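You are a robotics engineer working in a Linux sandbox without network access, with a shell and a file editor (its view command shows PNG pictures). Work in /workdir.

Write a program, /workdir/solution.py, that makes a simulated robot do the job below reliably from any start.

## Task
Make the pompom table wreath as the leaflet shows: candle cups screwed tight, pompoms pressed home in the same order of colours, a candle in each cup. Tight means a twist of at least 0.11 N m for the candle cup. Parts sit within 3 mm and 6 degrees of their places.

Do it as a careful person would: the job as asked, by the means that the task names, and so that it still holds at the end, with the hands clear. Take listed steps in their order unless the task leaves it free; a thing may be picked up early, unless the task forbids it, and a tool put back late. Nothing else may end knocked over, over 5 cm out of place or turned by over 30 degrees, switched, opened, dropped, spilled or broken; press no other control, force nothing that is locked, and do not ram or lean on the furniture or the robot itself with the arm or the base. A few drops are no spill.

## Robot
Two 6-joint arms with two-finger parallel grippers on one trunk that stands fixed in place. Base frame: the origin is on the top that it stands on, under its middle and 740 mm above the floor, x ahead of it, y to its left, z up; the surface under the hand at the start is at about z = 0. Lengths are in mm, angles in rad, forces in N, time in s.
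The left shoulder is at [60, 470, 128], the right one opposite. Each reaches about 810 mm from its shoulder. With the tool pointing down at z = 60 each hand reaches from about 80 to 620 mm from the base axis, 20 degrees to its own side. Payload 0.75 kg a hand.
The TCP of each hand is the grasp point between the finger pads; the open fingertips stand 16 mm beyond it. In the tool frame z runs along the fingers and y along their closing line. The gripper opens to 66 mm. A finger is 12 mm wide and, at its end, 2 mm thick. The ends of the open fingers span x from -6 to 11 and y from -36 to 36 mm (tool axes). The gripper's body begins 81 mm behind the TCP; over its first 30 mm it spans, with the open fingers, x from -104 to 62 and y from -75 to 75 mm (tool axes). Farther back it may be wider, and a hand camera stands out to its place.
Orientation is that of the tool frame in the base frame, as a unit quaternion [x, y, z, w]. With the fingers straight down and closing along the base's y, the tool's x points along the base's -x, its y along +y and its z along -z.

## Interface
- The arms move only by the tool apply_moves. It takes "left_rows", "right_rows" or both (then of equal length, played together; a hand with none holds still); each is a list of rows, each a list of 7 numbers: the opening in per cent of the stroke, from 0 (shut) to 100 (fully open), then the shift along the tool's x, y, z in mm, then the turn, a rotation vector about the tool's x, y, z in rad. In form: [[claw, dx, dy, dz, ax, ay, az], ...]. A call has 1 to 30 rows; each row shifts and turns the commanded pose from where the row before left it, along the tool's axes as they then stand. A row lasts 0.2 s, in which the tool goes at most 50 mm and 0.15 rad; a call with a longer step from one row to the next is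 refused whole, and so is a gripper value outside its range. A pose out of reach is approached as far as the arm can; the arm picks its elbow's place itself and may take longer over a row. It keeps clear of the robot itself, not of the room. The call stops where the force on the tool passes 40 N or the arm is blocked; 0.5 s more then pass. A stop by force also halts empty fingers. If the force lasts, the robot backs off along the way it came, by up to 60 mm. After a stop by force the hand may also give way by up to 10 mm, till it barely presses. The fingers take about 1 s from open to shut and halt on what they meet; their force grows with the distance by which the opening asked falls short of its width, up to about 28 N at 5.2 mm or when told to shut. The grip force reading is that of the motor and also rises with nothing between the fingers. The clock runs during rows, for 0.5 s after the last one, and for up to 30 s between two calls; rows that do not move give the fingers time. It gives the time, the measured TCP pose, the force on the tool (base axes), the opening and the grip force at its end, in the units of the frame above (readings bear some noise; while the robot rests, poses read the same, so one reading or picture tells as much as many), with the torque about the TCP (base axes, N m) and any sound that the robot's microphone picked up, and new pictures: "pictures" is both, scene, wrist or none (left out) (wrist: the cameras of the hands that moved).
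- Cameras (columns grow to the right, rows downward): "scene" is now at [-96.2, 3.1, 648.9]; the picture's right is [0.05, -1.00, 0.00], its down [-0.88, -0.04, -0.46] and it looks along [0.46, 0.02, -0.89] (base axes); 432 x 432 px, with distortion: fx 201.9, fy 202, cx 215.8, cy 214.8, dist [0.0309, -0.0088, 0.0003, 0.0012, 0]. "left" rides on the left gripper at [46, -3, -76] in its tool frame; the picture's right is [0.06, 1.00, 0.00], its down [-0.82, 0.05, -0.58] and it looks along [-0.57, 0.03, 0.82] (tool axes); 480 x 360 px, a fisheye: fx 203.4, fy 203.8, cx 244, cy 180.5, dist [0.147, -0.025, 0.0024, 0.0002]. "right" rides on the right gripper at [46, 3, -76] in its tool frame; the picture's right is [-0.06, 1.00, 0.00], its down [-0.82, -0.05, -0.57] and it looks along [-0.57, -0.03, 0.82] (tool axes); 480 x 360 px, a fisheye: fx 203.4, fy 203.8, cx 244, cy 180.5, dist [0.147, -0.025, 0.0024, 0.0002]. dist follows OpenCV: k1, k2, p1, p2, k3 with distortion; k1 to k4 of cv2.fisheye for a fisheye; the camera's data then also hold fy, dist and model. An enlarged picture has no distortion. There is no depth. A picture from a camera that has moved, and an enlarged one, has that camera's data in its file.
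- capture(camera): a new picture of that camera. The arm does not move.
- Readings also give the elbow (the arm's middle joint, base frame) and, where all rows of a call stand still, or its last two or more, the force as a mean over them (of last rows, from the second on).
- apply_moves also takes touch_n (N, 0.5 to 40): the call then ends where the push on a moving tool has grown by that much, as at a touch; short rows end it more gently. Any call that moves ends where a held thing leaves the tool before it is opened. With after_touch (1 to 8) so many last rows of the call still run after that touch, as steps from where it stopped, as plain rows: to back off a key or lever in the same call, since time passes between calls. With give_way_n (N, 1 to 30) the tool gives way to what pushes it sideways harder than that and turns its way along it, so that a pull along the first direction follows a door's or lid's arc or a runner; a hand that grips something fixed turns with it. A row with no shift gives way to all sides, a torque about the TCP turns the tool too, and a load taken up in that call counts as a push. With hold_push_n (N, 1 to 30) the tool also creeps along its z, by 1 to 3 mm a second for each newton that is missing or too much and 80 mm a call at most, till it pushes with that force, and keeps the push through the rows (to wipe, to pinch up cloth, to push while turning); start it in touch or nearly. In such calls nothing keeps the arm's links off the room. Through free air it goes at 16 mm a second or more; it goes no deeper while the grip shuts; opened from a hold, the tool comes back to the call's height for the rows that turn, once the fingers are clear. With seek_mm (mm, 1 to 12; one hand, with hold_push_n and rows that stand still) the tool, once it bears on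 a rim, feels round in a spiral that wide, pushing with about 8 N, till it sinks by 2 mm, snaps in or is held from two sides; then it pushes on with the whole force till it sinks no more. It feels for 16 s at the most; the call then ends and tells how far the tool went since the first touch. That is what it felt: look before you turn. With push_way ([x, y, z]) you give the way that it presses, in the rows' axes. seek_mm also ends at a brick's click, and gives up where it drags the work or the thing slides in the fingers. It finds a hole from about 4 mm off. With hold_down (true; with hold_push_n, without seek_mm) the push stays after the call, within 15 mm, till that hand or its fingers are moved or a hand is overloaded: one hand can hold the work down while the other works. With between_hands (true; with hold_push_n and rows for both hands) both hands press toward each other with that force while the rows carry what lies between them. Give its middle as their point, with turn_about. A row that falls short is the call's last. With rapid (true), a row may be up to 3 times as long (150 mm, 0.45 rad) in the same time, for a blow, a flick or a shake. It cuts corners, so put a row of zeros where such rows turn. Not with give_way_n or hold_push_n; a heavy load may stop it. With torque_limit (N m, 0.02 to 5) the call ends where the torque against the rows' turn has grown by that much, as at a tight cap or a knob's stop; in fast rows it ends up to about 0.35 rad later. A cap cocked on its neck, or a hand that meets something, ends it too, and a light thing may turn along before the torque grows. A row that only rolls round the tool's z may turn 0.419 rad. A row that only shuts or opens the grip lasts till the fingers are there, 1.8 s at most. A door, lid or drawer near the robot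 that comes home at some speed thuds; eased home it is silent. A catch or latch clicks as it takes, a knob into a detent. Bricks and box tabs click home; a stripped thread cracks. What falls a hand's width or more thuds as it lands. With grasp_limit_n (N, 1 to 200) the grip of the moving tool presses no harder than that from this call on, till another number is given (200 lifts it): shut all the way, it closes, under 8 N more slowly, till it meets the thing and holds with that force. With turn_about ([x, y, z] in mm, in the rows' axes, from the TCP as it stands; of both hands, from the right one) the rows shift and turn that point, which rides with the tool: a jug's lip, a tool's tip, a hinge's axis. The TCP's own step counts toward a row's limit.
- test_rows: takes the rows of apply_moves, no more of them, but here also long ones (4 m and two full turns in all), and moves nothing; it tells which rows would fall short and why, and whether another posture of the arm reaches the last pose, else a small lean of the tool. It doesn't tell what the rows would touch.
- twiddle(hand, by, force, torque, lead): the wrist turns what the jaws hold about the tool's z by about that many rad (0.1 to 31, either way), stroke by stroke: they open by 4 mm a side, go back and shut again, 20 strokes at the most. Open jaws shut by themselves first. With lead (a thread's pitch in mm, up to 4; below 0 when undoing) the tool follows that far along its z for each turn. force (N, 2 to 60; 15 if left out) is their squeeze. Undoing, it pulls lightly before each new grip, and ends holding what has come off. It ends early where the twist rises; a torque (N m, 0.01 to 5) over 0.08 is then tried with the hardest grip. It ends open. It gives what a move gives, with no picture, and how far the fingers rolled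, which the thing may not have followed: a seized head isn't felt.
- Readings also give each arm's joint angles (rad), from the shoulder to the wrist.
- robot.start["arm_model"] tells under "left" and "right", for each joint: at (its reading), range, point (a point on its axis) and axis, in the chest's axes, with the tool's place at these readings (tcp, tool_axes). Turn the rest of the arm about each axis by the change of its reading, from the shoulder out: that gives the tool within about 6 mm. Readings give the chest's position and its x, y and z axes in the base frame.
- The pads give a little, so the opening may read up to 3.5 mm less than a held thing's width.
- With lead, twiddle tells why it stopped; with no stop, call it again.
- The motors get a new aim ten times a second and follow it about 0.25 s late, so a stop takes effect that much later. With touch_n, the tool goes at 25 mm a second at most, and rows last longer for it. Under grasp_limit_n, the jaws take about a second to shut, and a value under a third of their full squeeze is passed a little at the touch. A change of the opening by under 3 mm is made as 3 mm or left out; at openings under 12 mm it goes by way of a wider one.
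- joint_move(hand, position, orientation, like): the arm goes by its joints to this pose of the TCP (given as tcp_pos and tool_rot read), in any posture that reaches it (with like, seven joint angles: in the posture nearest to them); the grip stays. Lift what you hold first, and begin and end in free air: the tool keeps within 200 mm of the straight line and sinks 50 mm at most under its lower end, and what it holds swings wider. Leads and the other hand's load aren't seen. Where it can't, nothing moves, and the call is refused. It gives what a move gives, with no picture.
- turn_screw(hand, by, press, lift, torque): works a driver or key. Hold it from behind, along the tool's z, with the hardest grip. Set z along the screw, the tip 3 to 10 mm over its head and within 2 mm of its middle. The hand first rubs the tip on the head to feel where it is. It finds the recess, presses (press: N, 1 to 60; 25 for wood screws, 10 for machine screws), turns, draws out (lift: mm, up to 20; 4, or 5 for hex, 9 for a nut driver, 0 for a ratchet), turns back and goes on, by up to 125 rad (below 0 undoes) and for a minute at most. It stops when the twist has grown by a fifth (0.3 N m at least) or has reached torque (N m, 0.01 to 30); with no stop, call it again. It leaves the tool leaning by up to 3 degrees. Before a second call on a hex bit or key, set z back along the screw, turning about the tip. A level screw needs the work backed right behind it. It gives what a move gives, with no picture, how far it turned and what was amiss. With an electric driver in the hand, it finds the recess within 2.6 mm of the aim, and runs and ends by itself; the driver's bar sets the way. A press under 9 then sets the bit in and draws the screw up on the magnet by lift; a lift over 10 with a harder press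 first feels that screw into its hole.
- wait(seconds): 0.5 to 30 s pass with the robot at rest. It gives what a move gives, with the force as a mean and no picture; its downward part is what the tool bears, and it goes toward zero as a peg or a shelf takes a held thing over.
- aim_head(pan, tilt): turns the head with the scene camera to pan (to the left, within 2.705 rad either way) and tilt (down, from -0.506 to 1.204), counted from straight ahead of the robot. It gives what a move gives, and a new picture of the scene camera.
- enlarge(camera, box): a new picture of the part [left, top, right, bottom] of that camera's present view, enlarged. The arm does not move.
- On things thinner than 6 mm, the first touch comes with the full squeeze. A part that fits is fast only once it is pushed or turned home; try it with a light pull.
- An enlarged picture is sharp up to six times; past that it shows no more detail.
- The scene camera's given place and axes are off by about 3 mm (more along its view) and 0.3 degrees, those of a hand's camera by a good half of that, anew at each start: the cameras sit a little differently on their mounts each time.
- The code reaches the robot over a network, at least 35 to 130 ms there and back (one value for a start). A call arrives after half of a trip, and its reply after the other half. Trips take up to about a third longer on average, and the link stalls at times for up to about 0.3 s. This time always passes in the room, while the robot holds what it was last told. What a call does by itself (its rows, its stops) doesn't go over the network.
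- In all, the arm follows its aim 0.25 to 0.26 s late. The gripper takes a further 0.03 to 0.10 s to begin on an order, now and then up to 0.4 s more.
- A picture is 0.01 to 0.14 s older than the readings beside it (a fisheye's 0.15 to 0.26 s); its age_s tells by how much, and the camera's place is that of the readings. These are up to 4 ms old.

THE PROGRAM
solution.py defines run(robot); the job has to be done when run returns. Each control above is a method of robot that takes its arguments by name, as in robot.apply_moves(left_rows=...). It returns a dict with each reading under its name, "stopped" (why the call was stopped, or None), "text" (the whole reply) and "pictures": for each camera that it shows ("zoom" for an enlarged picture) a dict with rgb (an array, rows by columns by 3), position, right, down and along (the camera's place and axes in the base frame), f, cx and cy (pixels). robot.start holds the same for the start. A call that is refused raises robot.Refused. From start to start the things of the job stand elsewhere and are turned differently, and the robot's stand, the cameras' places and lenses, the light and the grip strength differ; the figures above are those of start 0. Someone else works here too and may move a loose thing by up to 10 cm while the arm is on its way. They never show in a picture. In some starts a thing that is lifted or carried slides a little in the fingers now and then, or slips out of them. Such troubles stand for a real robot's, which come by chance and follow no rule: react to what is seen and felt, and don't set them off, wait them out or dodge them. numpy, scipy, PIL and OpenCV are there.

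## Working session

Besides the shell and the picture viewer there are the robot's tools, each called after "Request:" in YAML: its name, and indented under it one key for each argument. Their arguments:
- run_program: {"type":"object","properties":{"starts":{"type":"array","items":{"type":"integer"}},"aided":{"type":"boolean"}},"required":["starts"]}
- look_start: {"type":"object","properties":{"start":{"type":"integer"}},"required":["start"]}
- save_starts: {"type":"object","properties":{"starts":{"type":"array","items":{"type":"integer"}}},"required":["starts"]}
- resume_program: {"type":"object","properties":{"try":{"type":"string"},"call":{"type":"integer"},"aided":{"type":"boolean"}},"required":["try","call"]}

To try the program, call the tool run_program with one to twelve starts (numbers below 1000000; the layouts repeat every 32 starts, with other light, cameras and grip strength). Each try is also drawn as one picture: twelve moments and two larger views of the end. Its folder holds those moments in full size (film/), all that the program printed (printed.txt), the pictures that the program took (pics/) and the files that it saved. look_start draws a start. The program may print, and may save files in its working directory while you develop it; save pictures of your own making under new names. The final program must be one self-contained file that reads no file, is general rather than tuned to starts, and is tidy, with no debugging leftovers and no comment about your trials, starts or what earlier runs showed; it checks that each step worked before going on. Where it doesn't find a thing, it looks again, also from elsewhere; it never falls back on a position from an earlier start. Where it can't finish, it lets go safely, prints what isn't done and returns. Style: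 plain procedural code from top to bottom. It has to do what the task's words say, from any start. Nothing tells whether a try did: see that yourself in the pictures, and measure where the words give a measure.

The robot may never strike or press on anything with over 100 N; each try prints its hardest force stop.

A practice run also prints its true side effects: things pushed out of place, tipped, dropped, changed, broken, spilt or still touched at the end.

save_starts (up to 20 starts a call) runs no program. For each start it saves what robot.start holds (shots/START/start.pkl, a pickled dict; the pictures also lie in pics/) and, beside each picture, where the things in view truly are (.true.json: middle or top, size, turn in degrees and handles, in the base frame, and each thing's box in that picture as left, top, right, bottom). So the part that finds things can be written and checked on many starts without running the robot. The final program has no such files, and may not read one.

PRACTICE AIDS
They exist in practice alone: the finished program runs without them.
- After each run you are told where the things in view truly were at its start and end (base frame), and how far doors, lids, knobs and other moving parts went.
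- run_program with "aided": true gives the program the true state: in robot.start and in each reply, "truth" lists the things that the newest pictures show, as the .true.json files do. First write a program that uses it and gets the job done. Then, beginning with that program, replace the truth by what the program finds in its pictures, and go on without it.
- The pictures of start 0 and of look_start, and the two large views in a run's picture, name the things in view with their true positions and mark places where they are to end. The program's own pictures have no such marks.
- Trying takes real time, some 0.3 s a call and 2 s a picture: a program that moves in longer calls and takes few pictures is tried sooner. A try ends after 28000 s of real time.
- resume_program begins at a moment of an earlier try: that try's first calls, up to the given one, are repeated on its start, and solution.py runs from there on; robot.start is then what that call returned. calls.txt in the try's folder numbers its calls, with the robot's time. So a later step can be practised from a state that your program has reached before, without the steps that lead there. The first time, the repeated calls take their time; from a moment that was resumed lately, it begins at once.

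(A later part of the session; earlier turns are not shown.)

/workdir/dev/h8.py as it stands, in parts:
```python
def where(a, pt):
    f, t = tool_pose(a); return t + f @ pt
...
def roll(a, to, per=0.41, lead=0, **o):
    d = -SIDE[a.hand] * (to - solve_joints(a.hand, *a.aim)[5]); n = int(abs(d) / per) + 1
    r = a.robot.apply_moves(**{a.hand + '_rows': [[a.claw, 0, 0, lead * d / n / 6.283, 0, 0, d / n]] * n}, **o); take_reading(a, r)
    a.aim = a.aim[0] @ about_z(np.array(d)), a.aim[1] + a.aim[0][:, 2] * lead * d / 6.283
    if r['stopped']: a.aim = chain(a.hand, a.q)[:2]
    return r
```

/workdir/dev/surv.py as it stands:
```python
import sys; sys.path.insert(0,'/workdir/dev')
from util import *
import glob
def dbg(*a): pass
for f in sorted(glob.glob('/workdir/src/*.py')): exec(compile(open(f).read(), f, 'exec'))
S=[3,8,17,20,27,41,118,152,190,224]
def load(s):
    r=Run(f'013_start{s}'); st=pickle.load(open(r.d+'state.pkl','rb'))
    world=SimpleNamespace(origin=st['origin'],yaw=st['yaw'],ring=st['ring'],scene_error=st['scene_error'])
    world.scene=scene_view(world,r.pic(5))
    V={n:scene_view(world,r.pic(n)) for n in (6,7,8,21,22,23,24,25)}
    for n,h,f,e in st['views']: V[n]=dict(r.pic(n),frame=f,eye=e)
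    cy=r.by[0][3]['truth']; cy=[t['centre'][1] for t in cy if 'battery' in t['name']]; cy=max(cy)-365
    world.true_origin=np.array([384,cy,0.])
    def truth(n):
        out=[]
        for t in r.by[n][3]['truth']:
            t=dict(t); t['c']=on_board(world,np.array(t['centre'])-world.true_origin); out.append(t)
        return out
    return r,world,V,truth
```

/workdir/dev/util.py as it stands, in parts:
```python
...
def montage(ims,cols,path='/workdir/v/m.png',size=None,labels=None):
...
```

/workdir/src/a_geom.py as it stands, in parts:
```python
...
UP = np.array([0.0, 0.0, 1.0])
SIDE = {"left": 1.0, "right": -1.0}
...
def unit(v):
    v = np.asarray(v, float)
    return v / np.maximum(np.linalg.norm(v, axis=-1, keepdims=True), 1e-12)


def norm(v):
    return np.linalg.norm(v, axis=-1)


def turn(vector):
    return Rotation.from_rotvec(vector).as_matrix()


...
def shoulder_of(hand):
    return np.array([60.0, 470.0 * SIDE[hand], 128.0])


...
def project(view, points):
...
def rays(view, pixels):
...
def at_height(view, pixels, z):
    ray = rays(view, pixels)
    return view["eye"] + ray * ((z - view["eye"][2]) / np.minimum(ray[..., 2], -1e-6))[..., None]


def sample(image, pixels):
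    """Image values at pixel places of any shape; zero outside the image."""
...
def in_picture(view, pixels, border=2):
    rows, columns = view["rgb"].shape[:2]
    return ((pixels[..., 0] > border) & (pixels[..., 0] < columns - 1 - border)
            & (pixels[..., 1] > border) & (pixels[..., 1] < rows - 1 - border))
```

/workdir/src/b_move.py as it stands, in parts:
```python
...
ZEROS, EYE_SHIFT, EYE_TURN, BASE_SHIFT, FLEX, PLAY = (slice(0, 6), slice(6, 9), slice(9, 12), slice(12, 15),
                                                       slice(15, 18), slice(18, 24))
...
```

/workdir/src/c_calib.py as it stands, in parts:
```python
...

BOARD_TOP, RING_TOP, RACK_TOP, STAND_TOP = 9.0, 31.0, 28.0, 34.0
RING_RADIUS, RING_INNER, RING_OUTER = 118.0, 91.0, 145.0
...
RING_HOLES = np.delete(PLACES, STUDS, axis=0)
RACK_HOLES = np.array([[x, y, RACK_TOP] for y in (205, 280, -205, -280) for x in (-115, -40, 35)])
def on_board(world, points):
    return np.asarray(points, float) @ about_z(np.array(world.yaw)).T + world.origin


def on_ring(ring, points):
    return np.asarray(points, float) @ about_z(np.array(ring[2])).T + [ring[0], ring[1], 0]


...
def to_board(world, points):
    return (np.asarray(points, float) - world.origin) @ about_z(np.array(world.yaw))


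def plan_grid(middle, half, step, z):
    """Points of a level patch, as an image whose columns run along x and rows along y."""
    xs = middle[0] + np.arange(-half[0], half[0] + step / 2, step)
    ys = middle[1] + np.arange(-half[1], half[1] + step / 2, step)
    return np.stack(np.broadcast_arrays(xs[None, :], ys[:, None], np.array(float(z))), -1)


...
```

View /workdir/v/m.png

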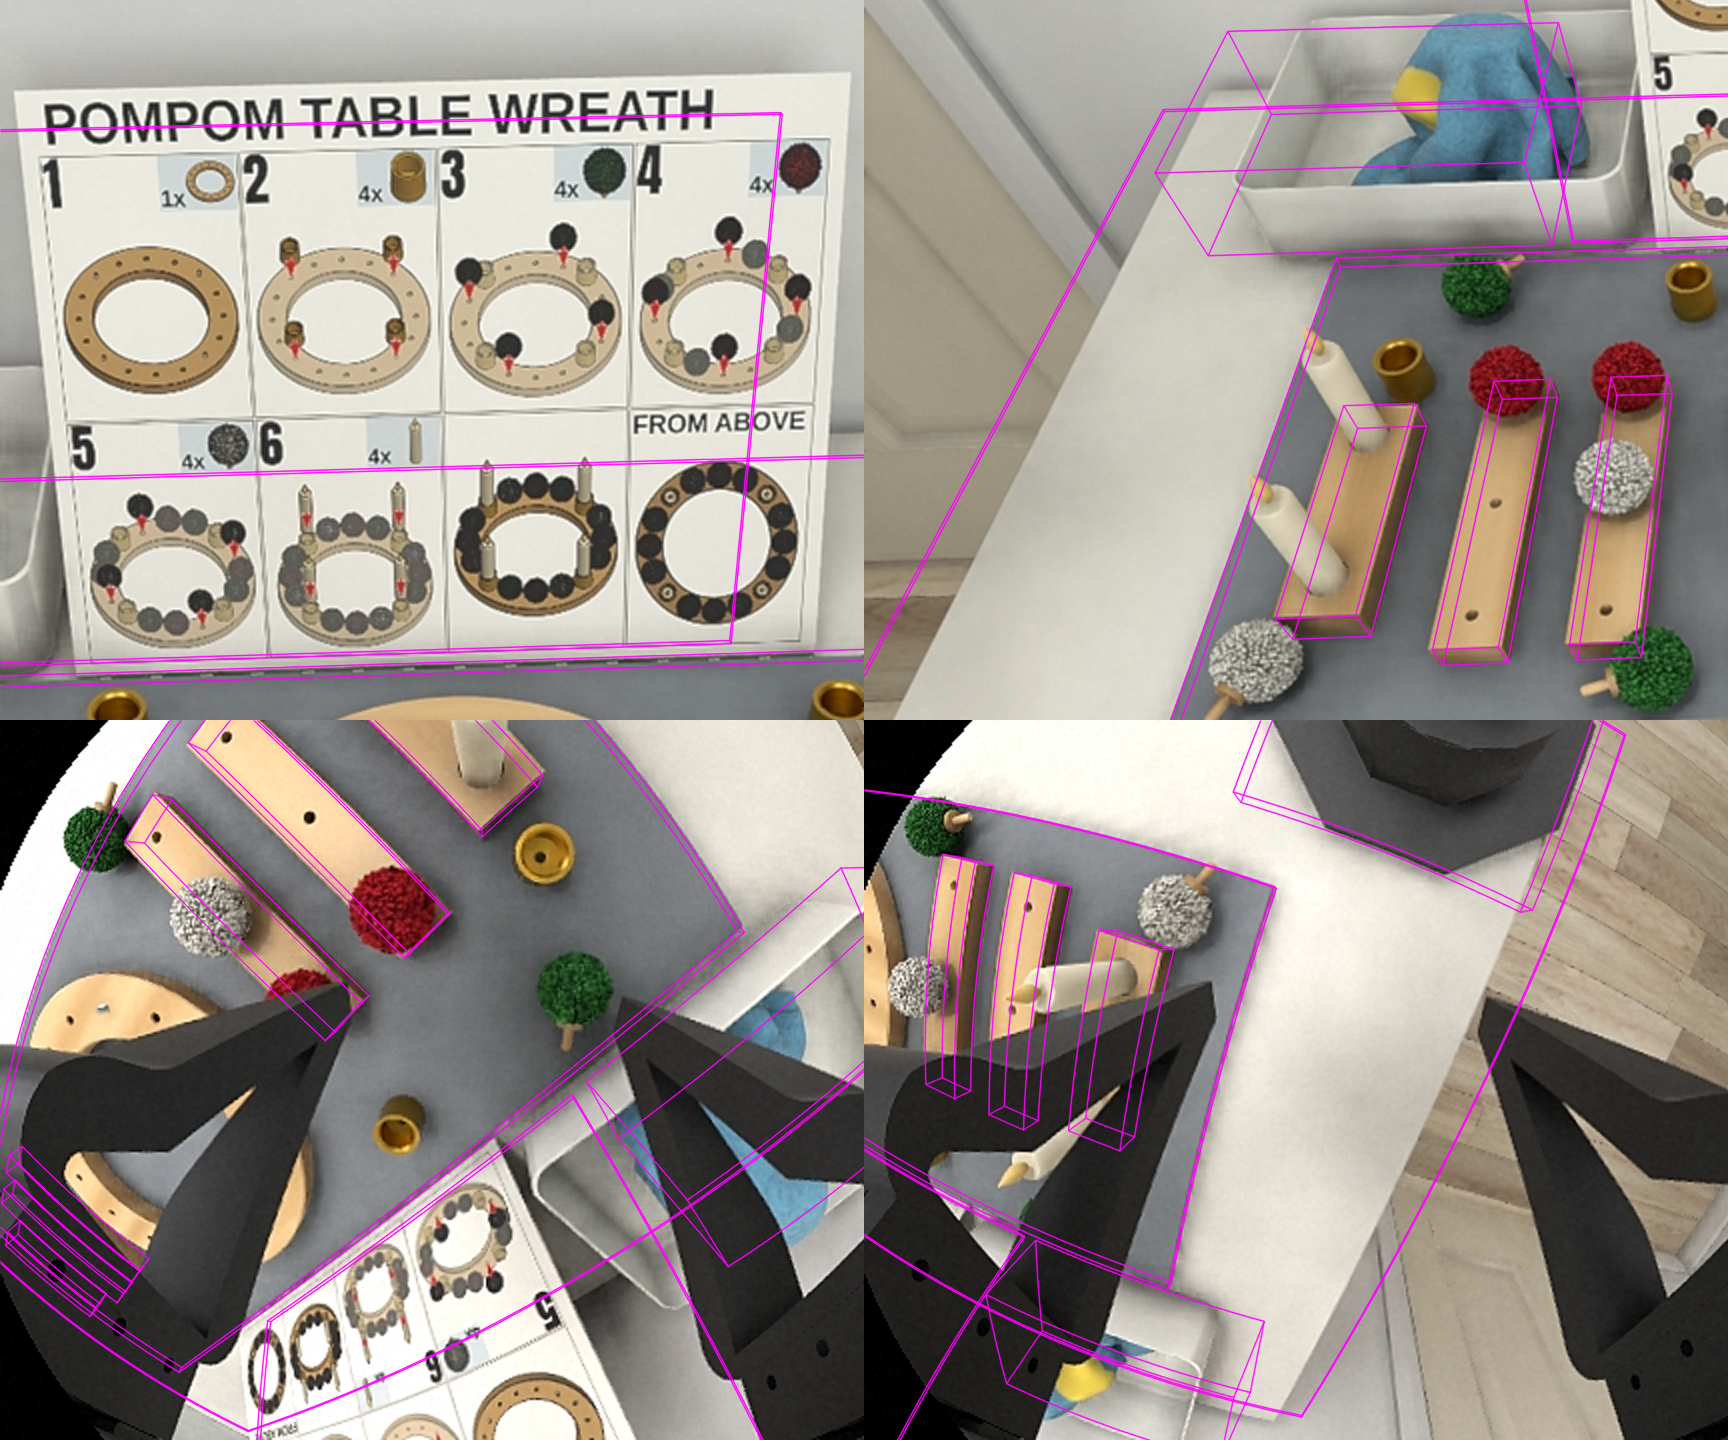

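View /workdir/v/m2.png

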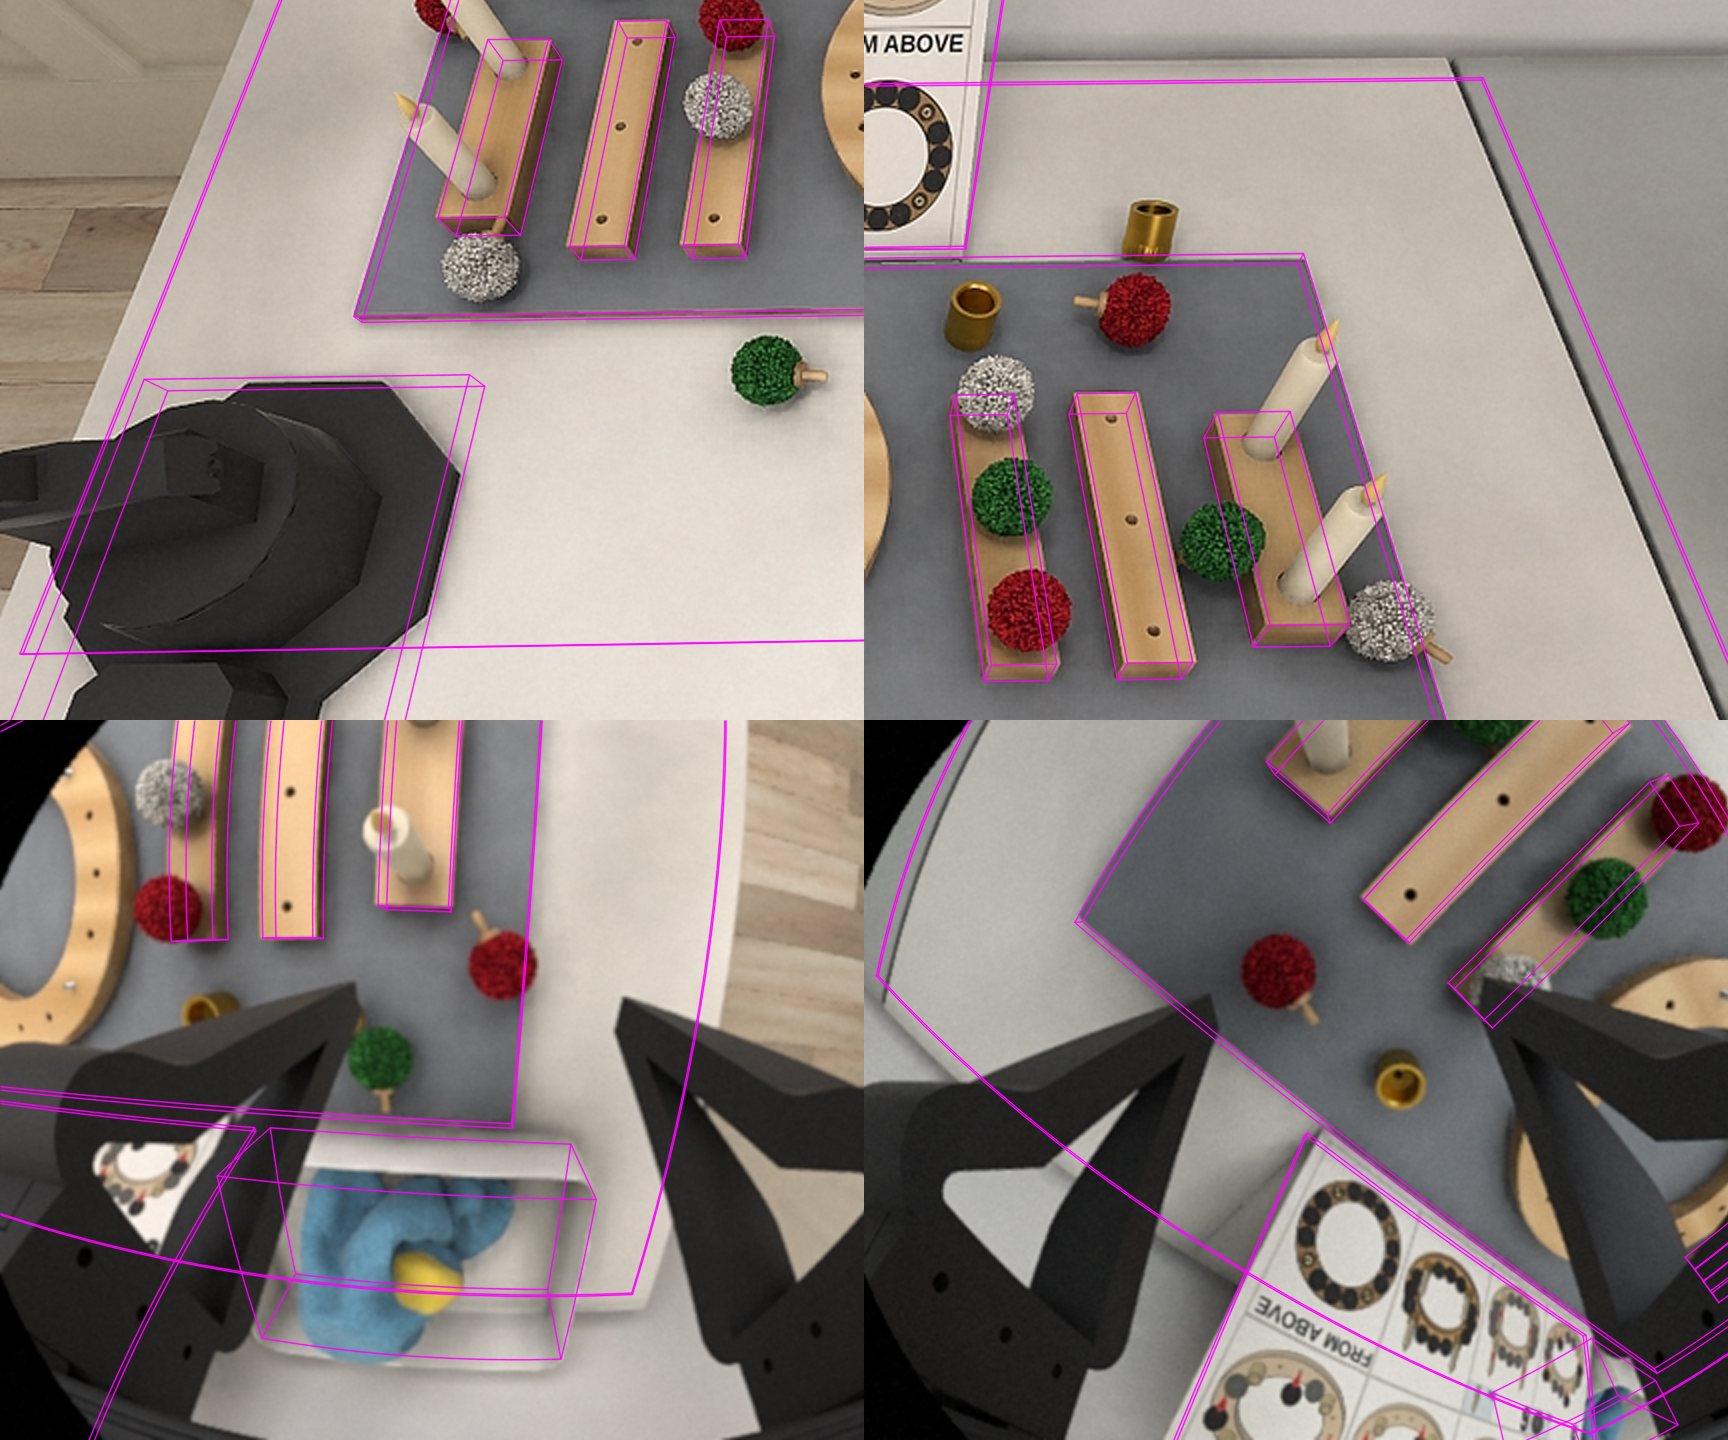

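```bash
cd /workdir
cat > t1.py <<'E'
exec(open('dev/surv.py').read())
r,w,V,truth=load(3); v=V[21]
a,b=rays(v,[[15/2,152/2],[851/2,132/2]]); c,d=at_height(v,np.array([[72/2,(668+60)/2],[818/2,(648+60)/2]]),2)
print(to_board(w,c),to_board(w,d)); W=norm(c-d)
for z in (240,260,280,300,320): p=at_height(v,np.array([[15/2,152/2],[851/2,132/2]]),z); print(z,to_board(w,p).round(),norm(p[0]-p[1]).round(),W.round())
v=V[23]
for z in (60,70,80): print(z,to_board(w,at_height(v,np.array([[(1238-864)/2,(182+60)/2],[(1640-864)/2,(178+60)/2],[(1305-864)/2,(15+60)/2]]),z)).round().tolist())
print(to_board(w,at_height(v,np.array([[(1285-864)/2,(255+60)/2],[(1212-864)/2,(92+60)/2]]),0)).round())
ims=[]
for s,n in ((17,25),(27,25),(27,23),(8,22)):
    r,w,V,truth=load(s); v=V[n]
    for t in truth(n):
        if 'cup' in t['name'] or 'batt' in t['name']:
            u=project(v,t['c']).astype(int); k=45 if 'batt' in t['name'] else 25
            if in_picture(v,u,k): ims.append(cv2.resize(v['rgb'][u[1]-k:u[1]+k,u[0]-k:u[0]+k],(300,300),interpolation=cv2.INTER_CUBIC))
montage(ims,6)
E
python3 t1.py
```

```text
[200.86373139 213.52799771   2.        ] [ 198.46907426 -214.32608727    2.        ]
240 [[ 392.  220.  240.]
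 [ 394. -226.  240.]] 446.0 428.0
260 [[ 351.  211.  260.]
 [ 353. -214.  260.]] 425.0 428.0
280 [[ 311.  202.  280.]
 [ 313. -201.  280.]] 404.0 428.0
300 [[ 270.  194.  300.]
 [ 272. -189.  300.]] 383.0 428.0
320 [[ 229.  185.  320.]
 [ 231. -177.  320.]] 362.0 428.0
60 [[216.0, 495.0, 60.0], [208.0, 214.0, 60.0], [412.0, 501.0, 60.0]]
70 [[205.0, 487.0, 70.0], [197.0, 211.0, 70.0], [398.0, 494.0, 70.0]]
80 [[193.0, 480.0, 80.0], [186.0, 208.0, 80.0], [383.0, 486.0, 80.0]]
[[203. 483.   0.]
 [396. 596.   0.]]
```

View /workdir/v/m.png

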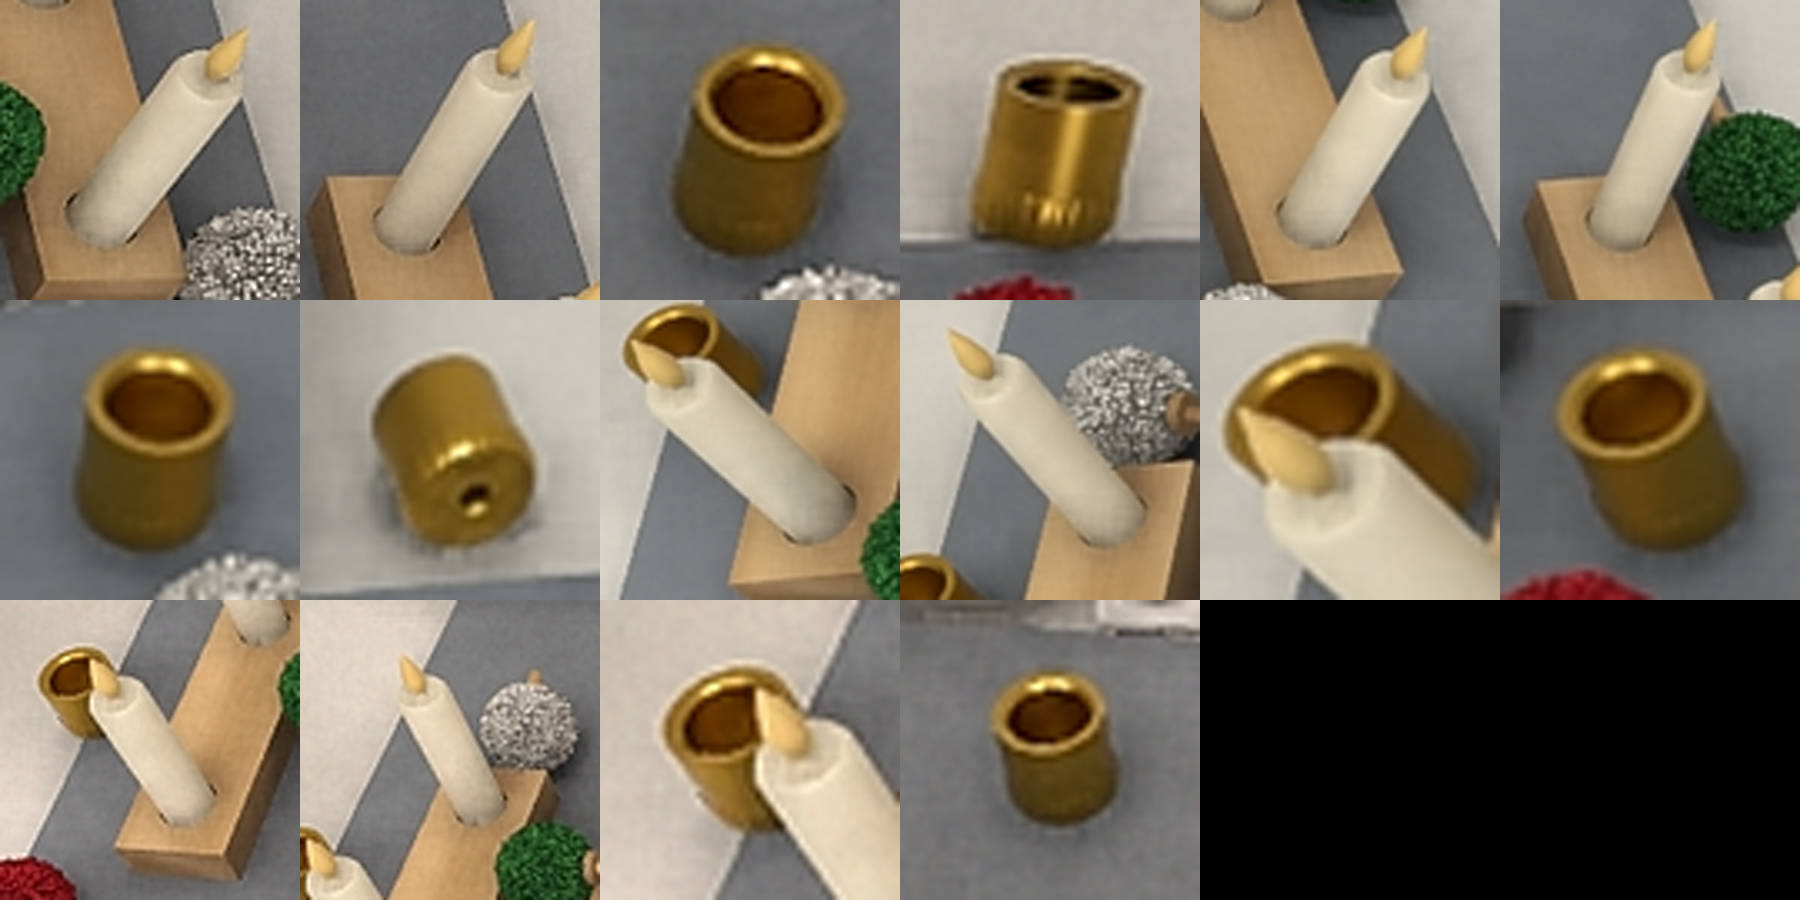

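```bash
cd /workdir && cat > src/d_see.py <<'E'
# ---------------------------------------------------------------------------------------------------------------------
# Seeing the parts. A thing has a kind, a centre and an axis that points to its foot or peg. A shape is a radius and
# the stretch that it takes up along that axis; a ball takes up none.

COLOURS = ("green", "red", "silver")
BALL = 21.3
PEG_END = 37.5
SHAPES = {"cup": (15.8, -15.5, 15.5), "candle": (11.0, -50.0, 50.0), "peg": (3.0, 22.0, PEG_END),
          "green": (BALL, 0.0, 0.0), "red": (BALL, 0.0, 0.0), "silver": (BALL, 0.0, 0.0)}
FINGER = np.array([[-74, -38, 33, 44], [-55, -31, 31, 29], [-40, -27, 27, 25], [-20, -19, 19, 15], [0, -7, 12, 7],
                   [16, -3, 8, 2]], float)  # z, lowest and highest x, thickness


def make_thing(kind, centre, axis=-UP):
    return SimpleNamespace(kind=kind, centre=np.array(centre, float), axis=np.array(axis, float))


def ramp(x, low, high):
    return np.clip((x - low) / (high - low), 0, 1)


def finger_section(z):
    return [np.interp(z, FINGER[:, 0], FINGER[:, k]) for k in (1, 2, 3)]


def in_sight(view, points):
    """Whether points are in the picture and clear of the fingers of the hand that took it."""
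    pixels = project(view, points)
    seen = in_picture(view, pixels) & (unit(points - view["eye"]) @ view["frame"][:, 2] > 0.52)
    if "tool" in view:
        frame, tcp, width = view["tool"]
        eye, ray = (view["eye"] - tcp) @ frame, (points - view["eye"]) @ frame
        depth = np.linspace(-60, 17, 15)
        along = eye + ray[..., None, :] * ((depth - eye[2]) / np.maximum(ray[..., None, 2], 1e-3))[..., None]
        low, high, thick = finger_section(depth)
        out = np.abs(along[..., 1]) - width / 2
        seen &= ~((out > -2) & (out < thick + 2) & (along[..., 0] > low - 2) & (along[..., 0] < high + 2)).any(-1)
    return seen


def colour_map(view, kind, near):
    """How much each pixel looks like this kind of part, from 0 to 1; near gives the picture's scale."""
    per_mm = view["f"] / norm(near - view["eye"])
    rgb = view["rgb"].astype(np.float32)
    logs = np.log(cv2.GaussianBlur(rgb, (0, 0), max(0.6, 0.2 * per_mm)) + 10)
    light, redder, bluer = logs[..., 1], logs[..., 0] - logs[..., 1], logs[..., 2] - logs[..., 1]
    warmth = redder - bluer
    if kind == "red":
        return ramp(redder, 0.3, 0.6) * ramp(bluer, -0.55, -0.35)
    if kind == "green":
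        return ramp(-redder, 0.1, 0.3) * ramp(-bluer, 0.05, 0.2)
    if kind == "cup":
        return ramp(-bluer, 0.42, 0.68) * ramp(redder, -0.05, 0.08)
    if kind == "peg":
        return ramp(warmth, 0.2, 0.42) * ramp(redder, 0.5, 0.36) * ramp(redder, 0.0, 0.08) * ramp(-bluer, 0.7, 0.55)
    plain = warmth[(np.abs(warmth) < 0.3) & (light > 4.4)]
    if kind == "candle":
        white = np.percentile(plain, 75) if plain.size > 1000 else 0.1
        return ramp(warmth - white, 0.0, 0.05) * ramp(warmth, 0.42, 0.32) * ramp(light, 4.7, 4.95)
    shrink = min(1.0, 2.0 / per_mm)
    small = cv2.resize(view["rgb"][..., 1], None, fx=shrink, fy=shrink, interpolation=cv2.INTER_AREA)
    smooth = cv2.medianBlur(small, 5 if per_mm < 1.2 else 7).astype(np.float32)
    speckle = np.abs(cv2.GaussianBlur(small.astype(np.float32), (0, 0), 0.5) - smooth) / (smooth + 40)
    speckle = cv2.GaussianBlur(np.minimum(speckle, 0.06), (0, 0), 1.2)
    floor = np.percentile(speckle, 40)
    speckle = cv2.resize(ramp(speckle, floor + 0.006, floor + 0.02), light.shape[::-1], interpolation=cv2.INTER_LINEAR)
    return speckle * ramp(np.abs(redder) + np.abs(bluer), 0.4, 0.27) * ramp(light, 3.8, 4.1)


def circle_points(centre, axis, radius, count):
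    """Points round an axis; centre, axis and radius may be stacked."""
    first = unit(np.cross(axis, [0.31, 0.59, 0.75]))[..., None, :]
    second = np.cross(np.asarray(axis)[..., None, :], first)
    angles = np.arange(count)[:, None] * 2 * np.pi / count
    return np.asarray(centre)[..., None, :] + radius * (np.cos(angles) * first + np.sin(angles) * second)


def outline(view, shape, centre, axis, count=80):
    """Points of a shape that lie on its outline in a view, evenly spread."""
    radius, low, high = shape
    if low == high:
        sight, part = centre - view["eye"], min(radius / norm(centre - view["eye"]), 0.9)
        return circle_points(centre - sight * part ** 2, unit(sight), radius * np.sqrt(1 - part ** 2), count)
    cloud = circle_points(centre + np.outer([low, high], axis), axis, radius, 48).reshape(-1, 3)
    hull = cloud[cv2.convexHull(project(view, cloud).astype(np.float32), returnPoints=False)[:, 0]]
    hull = np.r_[hull, hull[:1]]
    along = np.r_[0, np.cumsum(norm(np.diff(project(view, hull), axis=0)))]
    marks = np.linspace(0, along[-1], count, endpoint=False)
    return np.stack([np.interp(marks, along, hull[:, k]) for k in range(3)], -1)


def hidden_by_ball(view, centre, points, margin):
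    ray = unit(points - view["eye"])
    return norm(np.cross(centre - view["eye"], ray)) < BALL + margin


def fit_outline(view, image, kind, centre, axis, shift, swing, reaches=(7, 4, 2.5, 1.5, 1.5)):
    """Fit a shape to the edges of a colour map. The rows of shift and swing are the ways in which it may be off.

    Gives the centre, the axis and the share of the outline that lies on an edge."""
    shape = SHAPES[kind]
    ways = block_diag(np.reshape(shift, (-1, 3)), np.reshape(swing, (-1, 3)))
    amounts, share = np.zeros(len(ways)), 0.0
    here, facing = centre, axis
    for reach in reaches:
        points = outline(view, shape, here, facing)
        sight = unit(points - view["eye"])
        normals = unit(np.cross(np.roll(points, -1, 0) - np.roll(points, 1, 0), sight))
        normals *= np.sign((normals * (points - points.mean(0))).sum())
        offsets = np.arange(-reach - 1.5, reach + 1.51, 0.125)
        beside = np.cross(normals, sight) * np.array([-0.7, 0, 0.7])[:, None, None]
        profile = sample(image, project(view, (points + beside)[:, :, None] + normals[:, None] * offsets[:, None])).mean(0)
        total = np.cumsum(profile, 1)
        step = (2 * total[:, 12:-12] - total[:, :-24] - total[:, 24:]) / 12
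        offsets = offsets[12:-12] + 0.0625
        best = (step * np.exp(-0.25 * (offsets / reach) ** 2)).argmax(1)
        gaps = offsets[best]
        usable = in_sight(view, points + normals * np.maximum(gaps + 1.5, 0)[:, None])
        if kind == "peg":
            usable &= ~hidden_by_ball(view, here, points, 2.0)
        strength = ramp(step[np.arange(len(best)), best], 0.2, 0.5) * usable
        slopes = np.c_[normals, np.cross(points - here, normals)] @ ways.T
        change = np.zeros(len(ways))
        for scale in (reach, reach / 2, reach / 3):
            weight = strength / (1 + ((gaps - slopes @ change) / scale) ** 2) ** 2 / 0.8 ** 2
            change = np.linalg.solve(slopes.T * weight @ slopes + np.eye(len(ways)), slopes.T * weight @ gaps - amounts)
        amounts = amounts + change
        share = (strength * (np.abs(gaps - slopes @ change) < 1.3)).sum() / max(usable.sum(), 12 if kind == "peg" else 35)
        moved = amounts @ ways
        here, facing = centre + moved[:3], turn(moved[3:]) @ axis
    return here, facing, share


def match_shape(view, image, shape, centres, axes, hidden=None):
    """For many poses at once, how well the shape covers a patch of the colour map and leaves its surroundings free."""
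    radius, low, high = shape
    sight = unit(centres - view["eye"])
    across = circle_points(np.zeros(3), sight, 1.0, 20)
    axes = np.broadcast_to(axes, centres.shape)[:, None]
    middle = centres[:, None] + axes * (low + high) / 2
    if low == high:
        reach = radius * across
    else:
        along = (across * axes).sum(-1, keepdims=True)
        reach = radius * unit(across - along * axes) * np.tanh(4 * np.sqrt(1.001 - along ** 2))
        reach = reach + axes * (high - low) / 2 * np.tanh(2.5 * along)
    rim = middle + reach
    means = []
    for points in (np.concatenate([rim - 0.25 * radius * across, middle + 0.4 * reach], 1), rim + (2 + 0.1 * radius) * across):
        seen = in_sight(view, points)
        if hidden is not None:
            seen &= ~hidden(points)
        means.append((sample(image, project(view, points)) * seen).sum(1) / np.maximum(seen.sum(1), 0.5 * seen.shape[1]))
    return means[0] - 0.8 * means[1]


def ground_under(world, points, radius=0.0):
    """Height at which a ball of this radius has its centre when it rests on the board at these places."""
    local = to_board(world, points)[..., :2]
    blocks = [((7.5, 0), (182.5, 440), BOARD_TOP)] + [((-40, y), (95, 18), RACK_TOP) for y in (205, 280, -205, -280)]
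    blocks += [((-40, y), (75, 22), STAND_TOP) for y in (365, -365)]
    gaps = [(norm(np.maximum(np.abs(local - middle) - half, 0)), top) for middle, half, top in blocks]
    gaps.append((np.maximum(np.abs(norm(points[..., :2] - world.ring[:2]) - RING_RADIUS) - 27, 0), RING_TOP))
    heights = [np.where(gap <= radius, top + np.sqrt(np.maximum(radius ** 2 - gap ** 2, 0)), radius) for gap, top in gaps]
    return np.max(heights, 0)


def on_table(world, points):
    """Whether a part can lie here: on the table, and neither in the tub, on the leaflet nor on an arm's base."""
    x, y = np.moveaxis(to_board(world, points)[..., :2], -1, 0)
    bases = np.minimum(*[norm(points[..., :2] - shoulder_of(hand)[:2]) for hand in SIDE])
    return ((np.abs(y) < 600) & (x < 390) & (points[..., 0] > -80) & ((x < 195) | (y < -220) | (y > 500))
            & (bases > 105) & (norm(points[..., :2]) > 60))


def mouth_sign(view, centre, axis):
    """Evidence that a cup's foot is where the axis says: above 0 if so, below 0 if it is the other way round."""
    facing = unit(view["eye"] - centre) @ -axis
    end = centre - 15.5 * np.sign(facing) * axis
    light = np.log(view["rgb"][..., 1].astype(np.float32) + 10)
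    rim, inside = [sample(light, project(view, circle_points(end, axis, radius, 24))) for radius in (13.6, 9.0)]
    return np.clip(np.median(rim - inside) / 0.15 - 1, -1, 1) * np.sign(facing) * ramp(abs(facing), 0.2, 0.5)


def settle_ball(world, view, centre):
    """Move a ball along its line of sight to where it rests on something and still has about the size seen."""
    ray = unit(centre - view["eye"])
    distance = norm(centre - view["eye"])
    slides = np.arange(-45.0, 45.0, 0.5)
    places = centre + slides[:, None] * ray
    spread = 1 + 0.025 * distance
    seats = np.r_[on_board(world, RACK_HOLES) + BALL * UP, on_ring(world.ring, RING_HOLES) + (BALL + 1) * UP]
    resting = np.minimum(np.abs(places[:, 2] - ground_under(world, places, BALL)) + 1.5,
                         norm(places[:, None] - seats).min(1) / 2)
    return places[((slides / spread) ** 2 + (resting / 1.5) ** 2).argmin()]


def fit_thing(world, view, thing, image=None):
    """Refine a resting thing on one view; gives the thing and how much of its outline fits."""
    image = colour_map(view, thing.kind, thing.centre) if image is None else image
    if thing.kind in COLOURS:
        centre, _, share = fit_outline(view, image, thing.kind, thing.centre, thing.axis, 12 * np.eye(3), [])
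        return make_thing(thing.kind, settle_ball(world, view, centre), thing.axis), share
    lying = abs(thing.axis[2]) < 0.5
    swing = np.diag([0.05, 0.05, 0.3]) if lying else (0.02 if thing.kind == "candle" else 0.06) * np.eye(3)
    centre, axis, share = fit_outline(view, image, thing.kind, thing.centre, thing.axis, np.diag([8, 8, 1.5]), swing)
    return make_thing(thing.kind, centre, axis), share


def resting_poses(world, kind, places):
    """The centres and axes with which a part may rest at these places."""
    radius, _, half = SHAPES[kind]
    flat = places * [1, 1, 0]
    if kind in COLOURS:
        return [(flat + ground_under(world, places, BALL)[:, None] * UP, -UP)]
    ground = ground_under(world, places)[:, None]
    turns = np.arange(0, np.pi, np.pi / (8 if kind == "cup" else 16))
    standing = half + (np.minimum(ground, BOARD_TOP) if kind == "candle" else ground)
    return [(flat + standing * UP, -UP)] + [(flat + (ground + radius) * UP, np.array([np.cos(a), np.sin(a), 0])) for a in turns]


def find_things(world, view, middle, half, kinds=("cup",) + COLOURS + ("candle",)):
    """The parts that a view shows within a patch of the table."""
    places = plan_grid(middle, half, 4.0, 30).reshape(-1, 3)
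    places = places[on_table(world, places)]
    found = []
    for kind in kinds:
        image = colour_map(view, kind, np.r_[middle[:2], 30])
        guesses = []
        for centres, axis in resting_poses(world, kind, places):
            centres = centres[sample(cv2.blur(image, (7, 7)), project(view, centres)) > 0.6]
            if len(centres):
                scores = match_shape(view, image, SHAPES[kind], centres, axis) + 0.04 * (axis[2] < 0)
                guesses += [(score, centre, axis) for score, centre in zip(scores, centres) if score > 0.5]
        guesses.sort(key=lambda guess: -guess[0])
        while guesses:
            score, centre, axis = guesses[0]
            thing, share = fit_thing(world, view, make_thing(kind, centre, axis), image)
            thing.score, thing.share = score, share
            if share > 0.35:
                found.append(thing)
            ray = unit(centre - view["eye"])
            guesses = [g for g in guesses if norm(np.cross(g[1] - centre, ray)) > (45 if kind == "candle" else 24)]
    return found


E
sed -i 's/STAND_TOP = 9.0, 31.0, 28.0, 34.0/STAND_TOP = 9.0, 31.0, 28.0, 33.0/' src/c_calib.py
cat >> dev/surv.py <<'E'
def true_things(truth,n):
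    out=[]
    for t in truth(n):
        T=np.radians(t['tilt']); az=np.radians(t['yaw']+90); d=np.array([np.sin(T)*np.cos(az),np.sin(T)*np.sin(az),-np.cos(T)])
        if 'pompom' in t['name']: out.append(make_thing('ball',t['c']-8*d,d))
        elif 'cup' in t['name']: out.append(make_thing('cup',t['c'],d))
        else: out.append(make_thing('candle',t['c']-12.5*UP,d))
    return out
def draw(v,things,k=2):
    im=cv2.resize(v['rgb'],None,fx=k,fy=k,interpolation=cv2.INTER_CUBIC)
    for t in things:
        P=lambda p:np.round((project(v,p)+0.5)*k*8-4).astype(np.int32)
        cv2.polylines(im,[P(outline(v,SHAPES[t.kind],t.centre,t.axis))],True,(0,255,255) if t.kind!='silver' else (255,0,255),1,cv2.LINE_AA,3)
        if t.kind in COLOURS and t.axis[2]>-0.999: cv2.polylines(im,[P(outline(v,SHAPES['peg'],t.centre,t.axis))],True,(0,255,255),1,cv2.LINE_AA,3)
        if hasattr(t,'score'): cv2.putText(im,f'{t.score:.2f} {t.share:.2f}',tuple(int(x) for x in P(t.centre)//8-[30,0]),0,0.45,(255,255,0),1)
    return im
_load=load
def load(s):
    r,w,V,truth=_load(s); st=pickle.load(open(r.d+'state.pkl','rb'))
    for n,h,f,e in st['views']:
        m,mf=st['mounts'][h]; err=st['errors'][h]; fr=f@(mf@turn(err[EYE_TURN])).T
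        V[n]['tool']=(fr,e-fr@(m+err[EYE_SHIFT]),66)
    return r,w,V,truth
E
cat > t1.py <<'E'
exec(open('dev/surv.py').read())
import time
ims=[]
for s,n in ((17,25),(27,23),(27,27),(8,33),(118,27),(20,22)):
    r,w,V,truth=load(s); v=V[n]; t0=time.time()
    mid=at_height(v,np.array([216.,216]) if n<26 else np.array([240.,110]),30)
    th=find_things(w,v,mid,(260,260)); print(time.time()-t0)
    ims.append(draw(v,th)[:720,:864] if n>25 else draw(v,th)[:720])
montage(ims,3,size=(650,540))
E
python3 t1.py
```

```text
0.7143533229827881
0.8397030830383301
0.7978434562683105
0.9394395351409912
0.5263702869415283
0.4970889091491699
```

View /workdir/v/m.png

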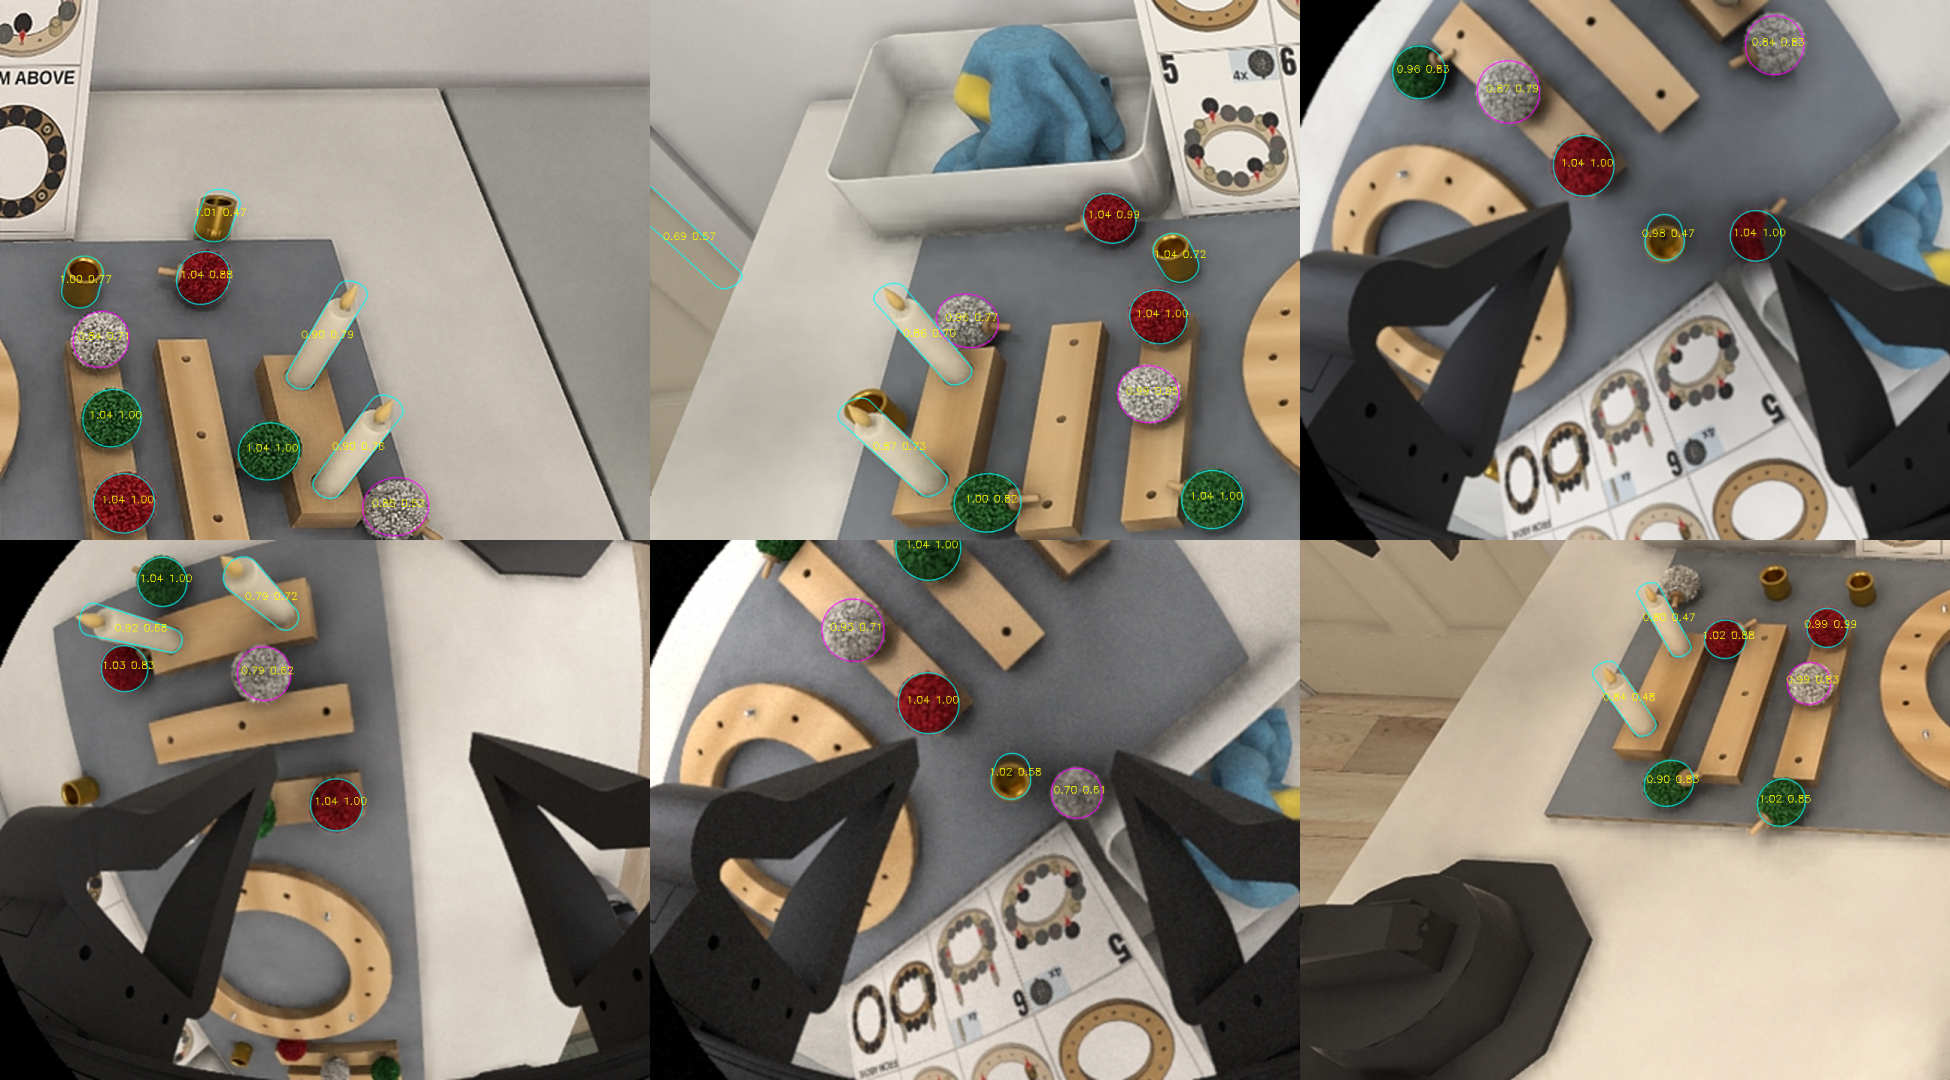

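```bash
cd /workdir && cat > t1.py <<'E'
exec(open('dev/surv.py').read())
D=[]
for s in S:
    r,w,V,truth=load(s)
    for n,v in V.items():
        if n<22: continue
        for t in true_things(truth,n):
            if in_sight(v,t.centre) and norm(t.centre-v['eye'])<(330 if n>25 else 1200): D.append((s,n,w,v,t))
pickle.dump(D,open('/tmp/D.pkl','wb'))
for wr in (0,1):
    C=[(v,t,colour_map(v,'cup',t.centre)) for s,n,w,v,t in D if t.kind=='cup' and t.axis[2]<-0.99 and (n>25)==wr]
    for rad in (14.5,15,15.5,16):
        row=[]
        for h in (13.5,14.5,15.5):
            SHAPES['cup']=(rad,-h,h); o=[fit_outline(v,im,'cup',t.centre,-UP,np.diag([4,4,1.]),[]) for v,t,im in C]
            row.append((round(np.mean([x[2] for x in o]),2),np.median([x[0]-t.centre for x,(v,t,_) in zip(o,C)],0).round(1).tolist()))
        print(wr,len(C),rad,row)
    for col in ('green','red'):
        out=[]
        for s,n,w,v,t in D:
            if t.kind=='ball' and (n>25)==wr:
                im=colour_map(v,col,t.centre)
                if sample(im,project(v,t.centre))>0.5:
                    c,_,sh=fit_outline(v,im,col,t.centre,-UP,30*np.eye(3),[]); d=norm(t.centre-v['eye'])
                    if sh>0.8: out.append((BALL*d/norm(c-v['eye']),norm(np.cross(c-t.centre,unit(t.centre-v['eye'])))))
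        out=np.array(out); print(wr,col,len(out),np.percentile(out,[10,50,90],axis=0).round(2).T.tolist())
    out=[]
    for s,n,w,v,t in D:
        if t.kind=='candle' and (n>25)==wr and norm(t.centre-v['eye'])>0:
            z=np.arange(85,135,1.); im=colour_map(v,'candle',t.centre); side=unit(np.cross(UP,t.centre-v['eye']))
            if abs(unit(t.centre-v['eye'])[2])<0.7: out.append(np.mean([sample(im,project(v,t.centre*[1,1,0]+z[:,None]*UP+k*side)) for k in (-9,9)],0))
    print(wr,len(out),np.round(np.mean(out,0)[::3],1))
E
python3 t1.py
```

```text
0 67 14.5 [(np.float64(0.79), [2.1, 0.6, 0.1]), (np.float64(0.76), [2.1, 0.6, 0.0]), (np.float64(0.71), [2.4, 0.3, 0.0])]
0 67 15 [(np.float64(0.69), [1.9, 0.5, 0.1]), (np.float64(0.63), [2.2, 0.5, 0.1]), (np.float64(0.55), [2.8, 0.3, 0.1])]
0 67 15.5 [(np.float64(0.61), [2.2, 0.2, 0.1]), (np.float64(0.55), [2.4, -0.0, 0.1]), (np.float64(0.48), [3.2, -0.1, 0.2])]
0 67 16 [(np.float64(0.55), [2.4, -0.6, 0.1]), (np.float64(0.51), [2.6, -0.8, 0.1]), (np.float64(0.45), [2.3, -1.2, 0.1])]
0 green 71 [[21.53, 21.84, 22.26], [0.56, 1.08, 7.67]]
0 red 68 [[21.98, 22.22, 22.49], [0.57, 0.81, 8.55]]
0 14 [0.9 0.9 0.9 0.9 0.9 0.9 0.9 0.9 0.9 0.9 0.7 0.2 0.  0.  0.1 0.1 0. ]
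1 44 14.5 [(np.float64(0.71), [0.9, -0.0, 0.0]), (np.float64(0.69), [0.5, -0.1, -0.0]), (np.float64(0.65), [0.2, -0.2, -0.1])]
1 44 15 [(np.float64(0.66), [0.5, -0.1, -0.3]), (np.float64(0.62), [0.2, -0.2, -0.3]), (np.float64(0.6), [0.0, -0.3, -0.3])]
1 44 15.5 [(np.float64(0.57), [0.1, -0.2, -0.2]), (np.float64(0.55), [0.1, -0.3, -0.2]), (np.float64(0.54), [-0.2, -0.4, -0.2])]
1 44 16 [(np.float64(0.48), [0.0, -0.4, -0.1]), (np.float64(0.46), [-0.3, -0.5, -0.1]), (np.float64(0.45), [-0.5, -0.7, -0.2])]
1 green 57 [[21.2, 21.58, 22.23], [0.34, 0.79, 8.47]]
1 red 64 [[21.62, 22.05, 22.42], [0.15, 0.48, 8.08]]
numpy/_core/fromnumeric.py:3860: RuntimeWarning: Mean of empty slice.
  return _methods._mean(a, axis=axis, dtype=dtype,
numpy/_core/_methods.py:144: RuntimeWarning: invalid value encountered in scalar divide
  ret = ret.dtype.type(ret / rcount)
Traceback (most recent call last):
  File "/workdir/t1.py", line 32, in <module>
    print(wr,len(out),np.round(np.mean(out,0)[::3],1))
                               ~~~~~~~~~~~~~~^^^^^
IndexError: invalid index to scalar variable.
```

```bash
cd /workdir && cat > t1.py <<'E'
exec(open('dev/surv.py').read())
D=pickle.load(open('/tmp/D.pkl','rb'))
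C=[(v,t) for s,n,w,v,t in D if t.kind=='cup'][::11][:12]
ims=[]
for v,t in C:
    im=colour_map(v,'cup',t.centre); c,a,sh=fit_outline(v,im,'cup',t.centre,t.axis,np.diag([4,4,1.]),[])
    u=project(v,c).astype(int); k=6; h=25
    if not in_picture(v,u,h): continue
    for src in (v['rgb'],(np.dstack([im]*3)*200).astype(np.uint8)):
        ims.append(draw(dict(v,rgb=src),[make_thing('cup',c,a)],k)[(u[1]-h)*k:(u[1]+h)*k,(u[0]-h)*k:(u[0]+h)*k])
montage(ims,6)
E
python3 t1.py
```

```text
(no output)
```

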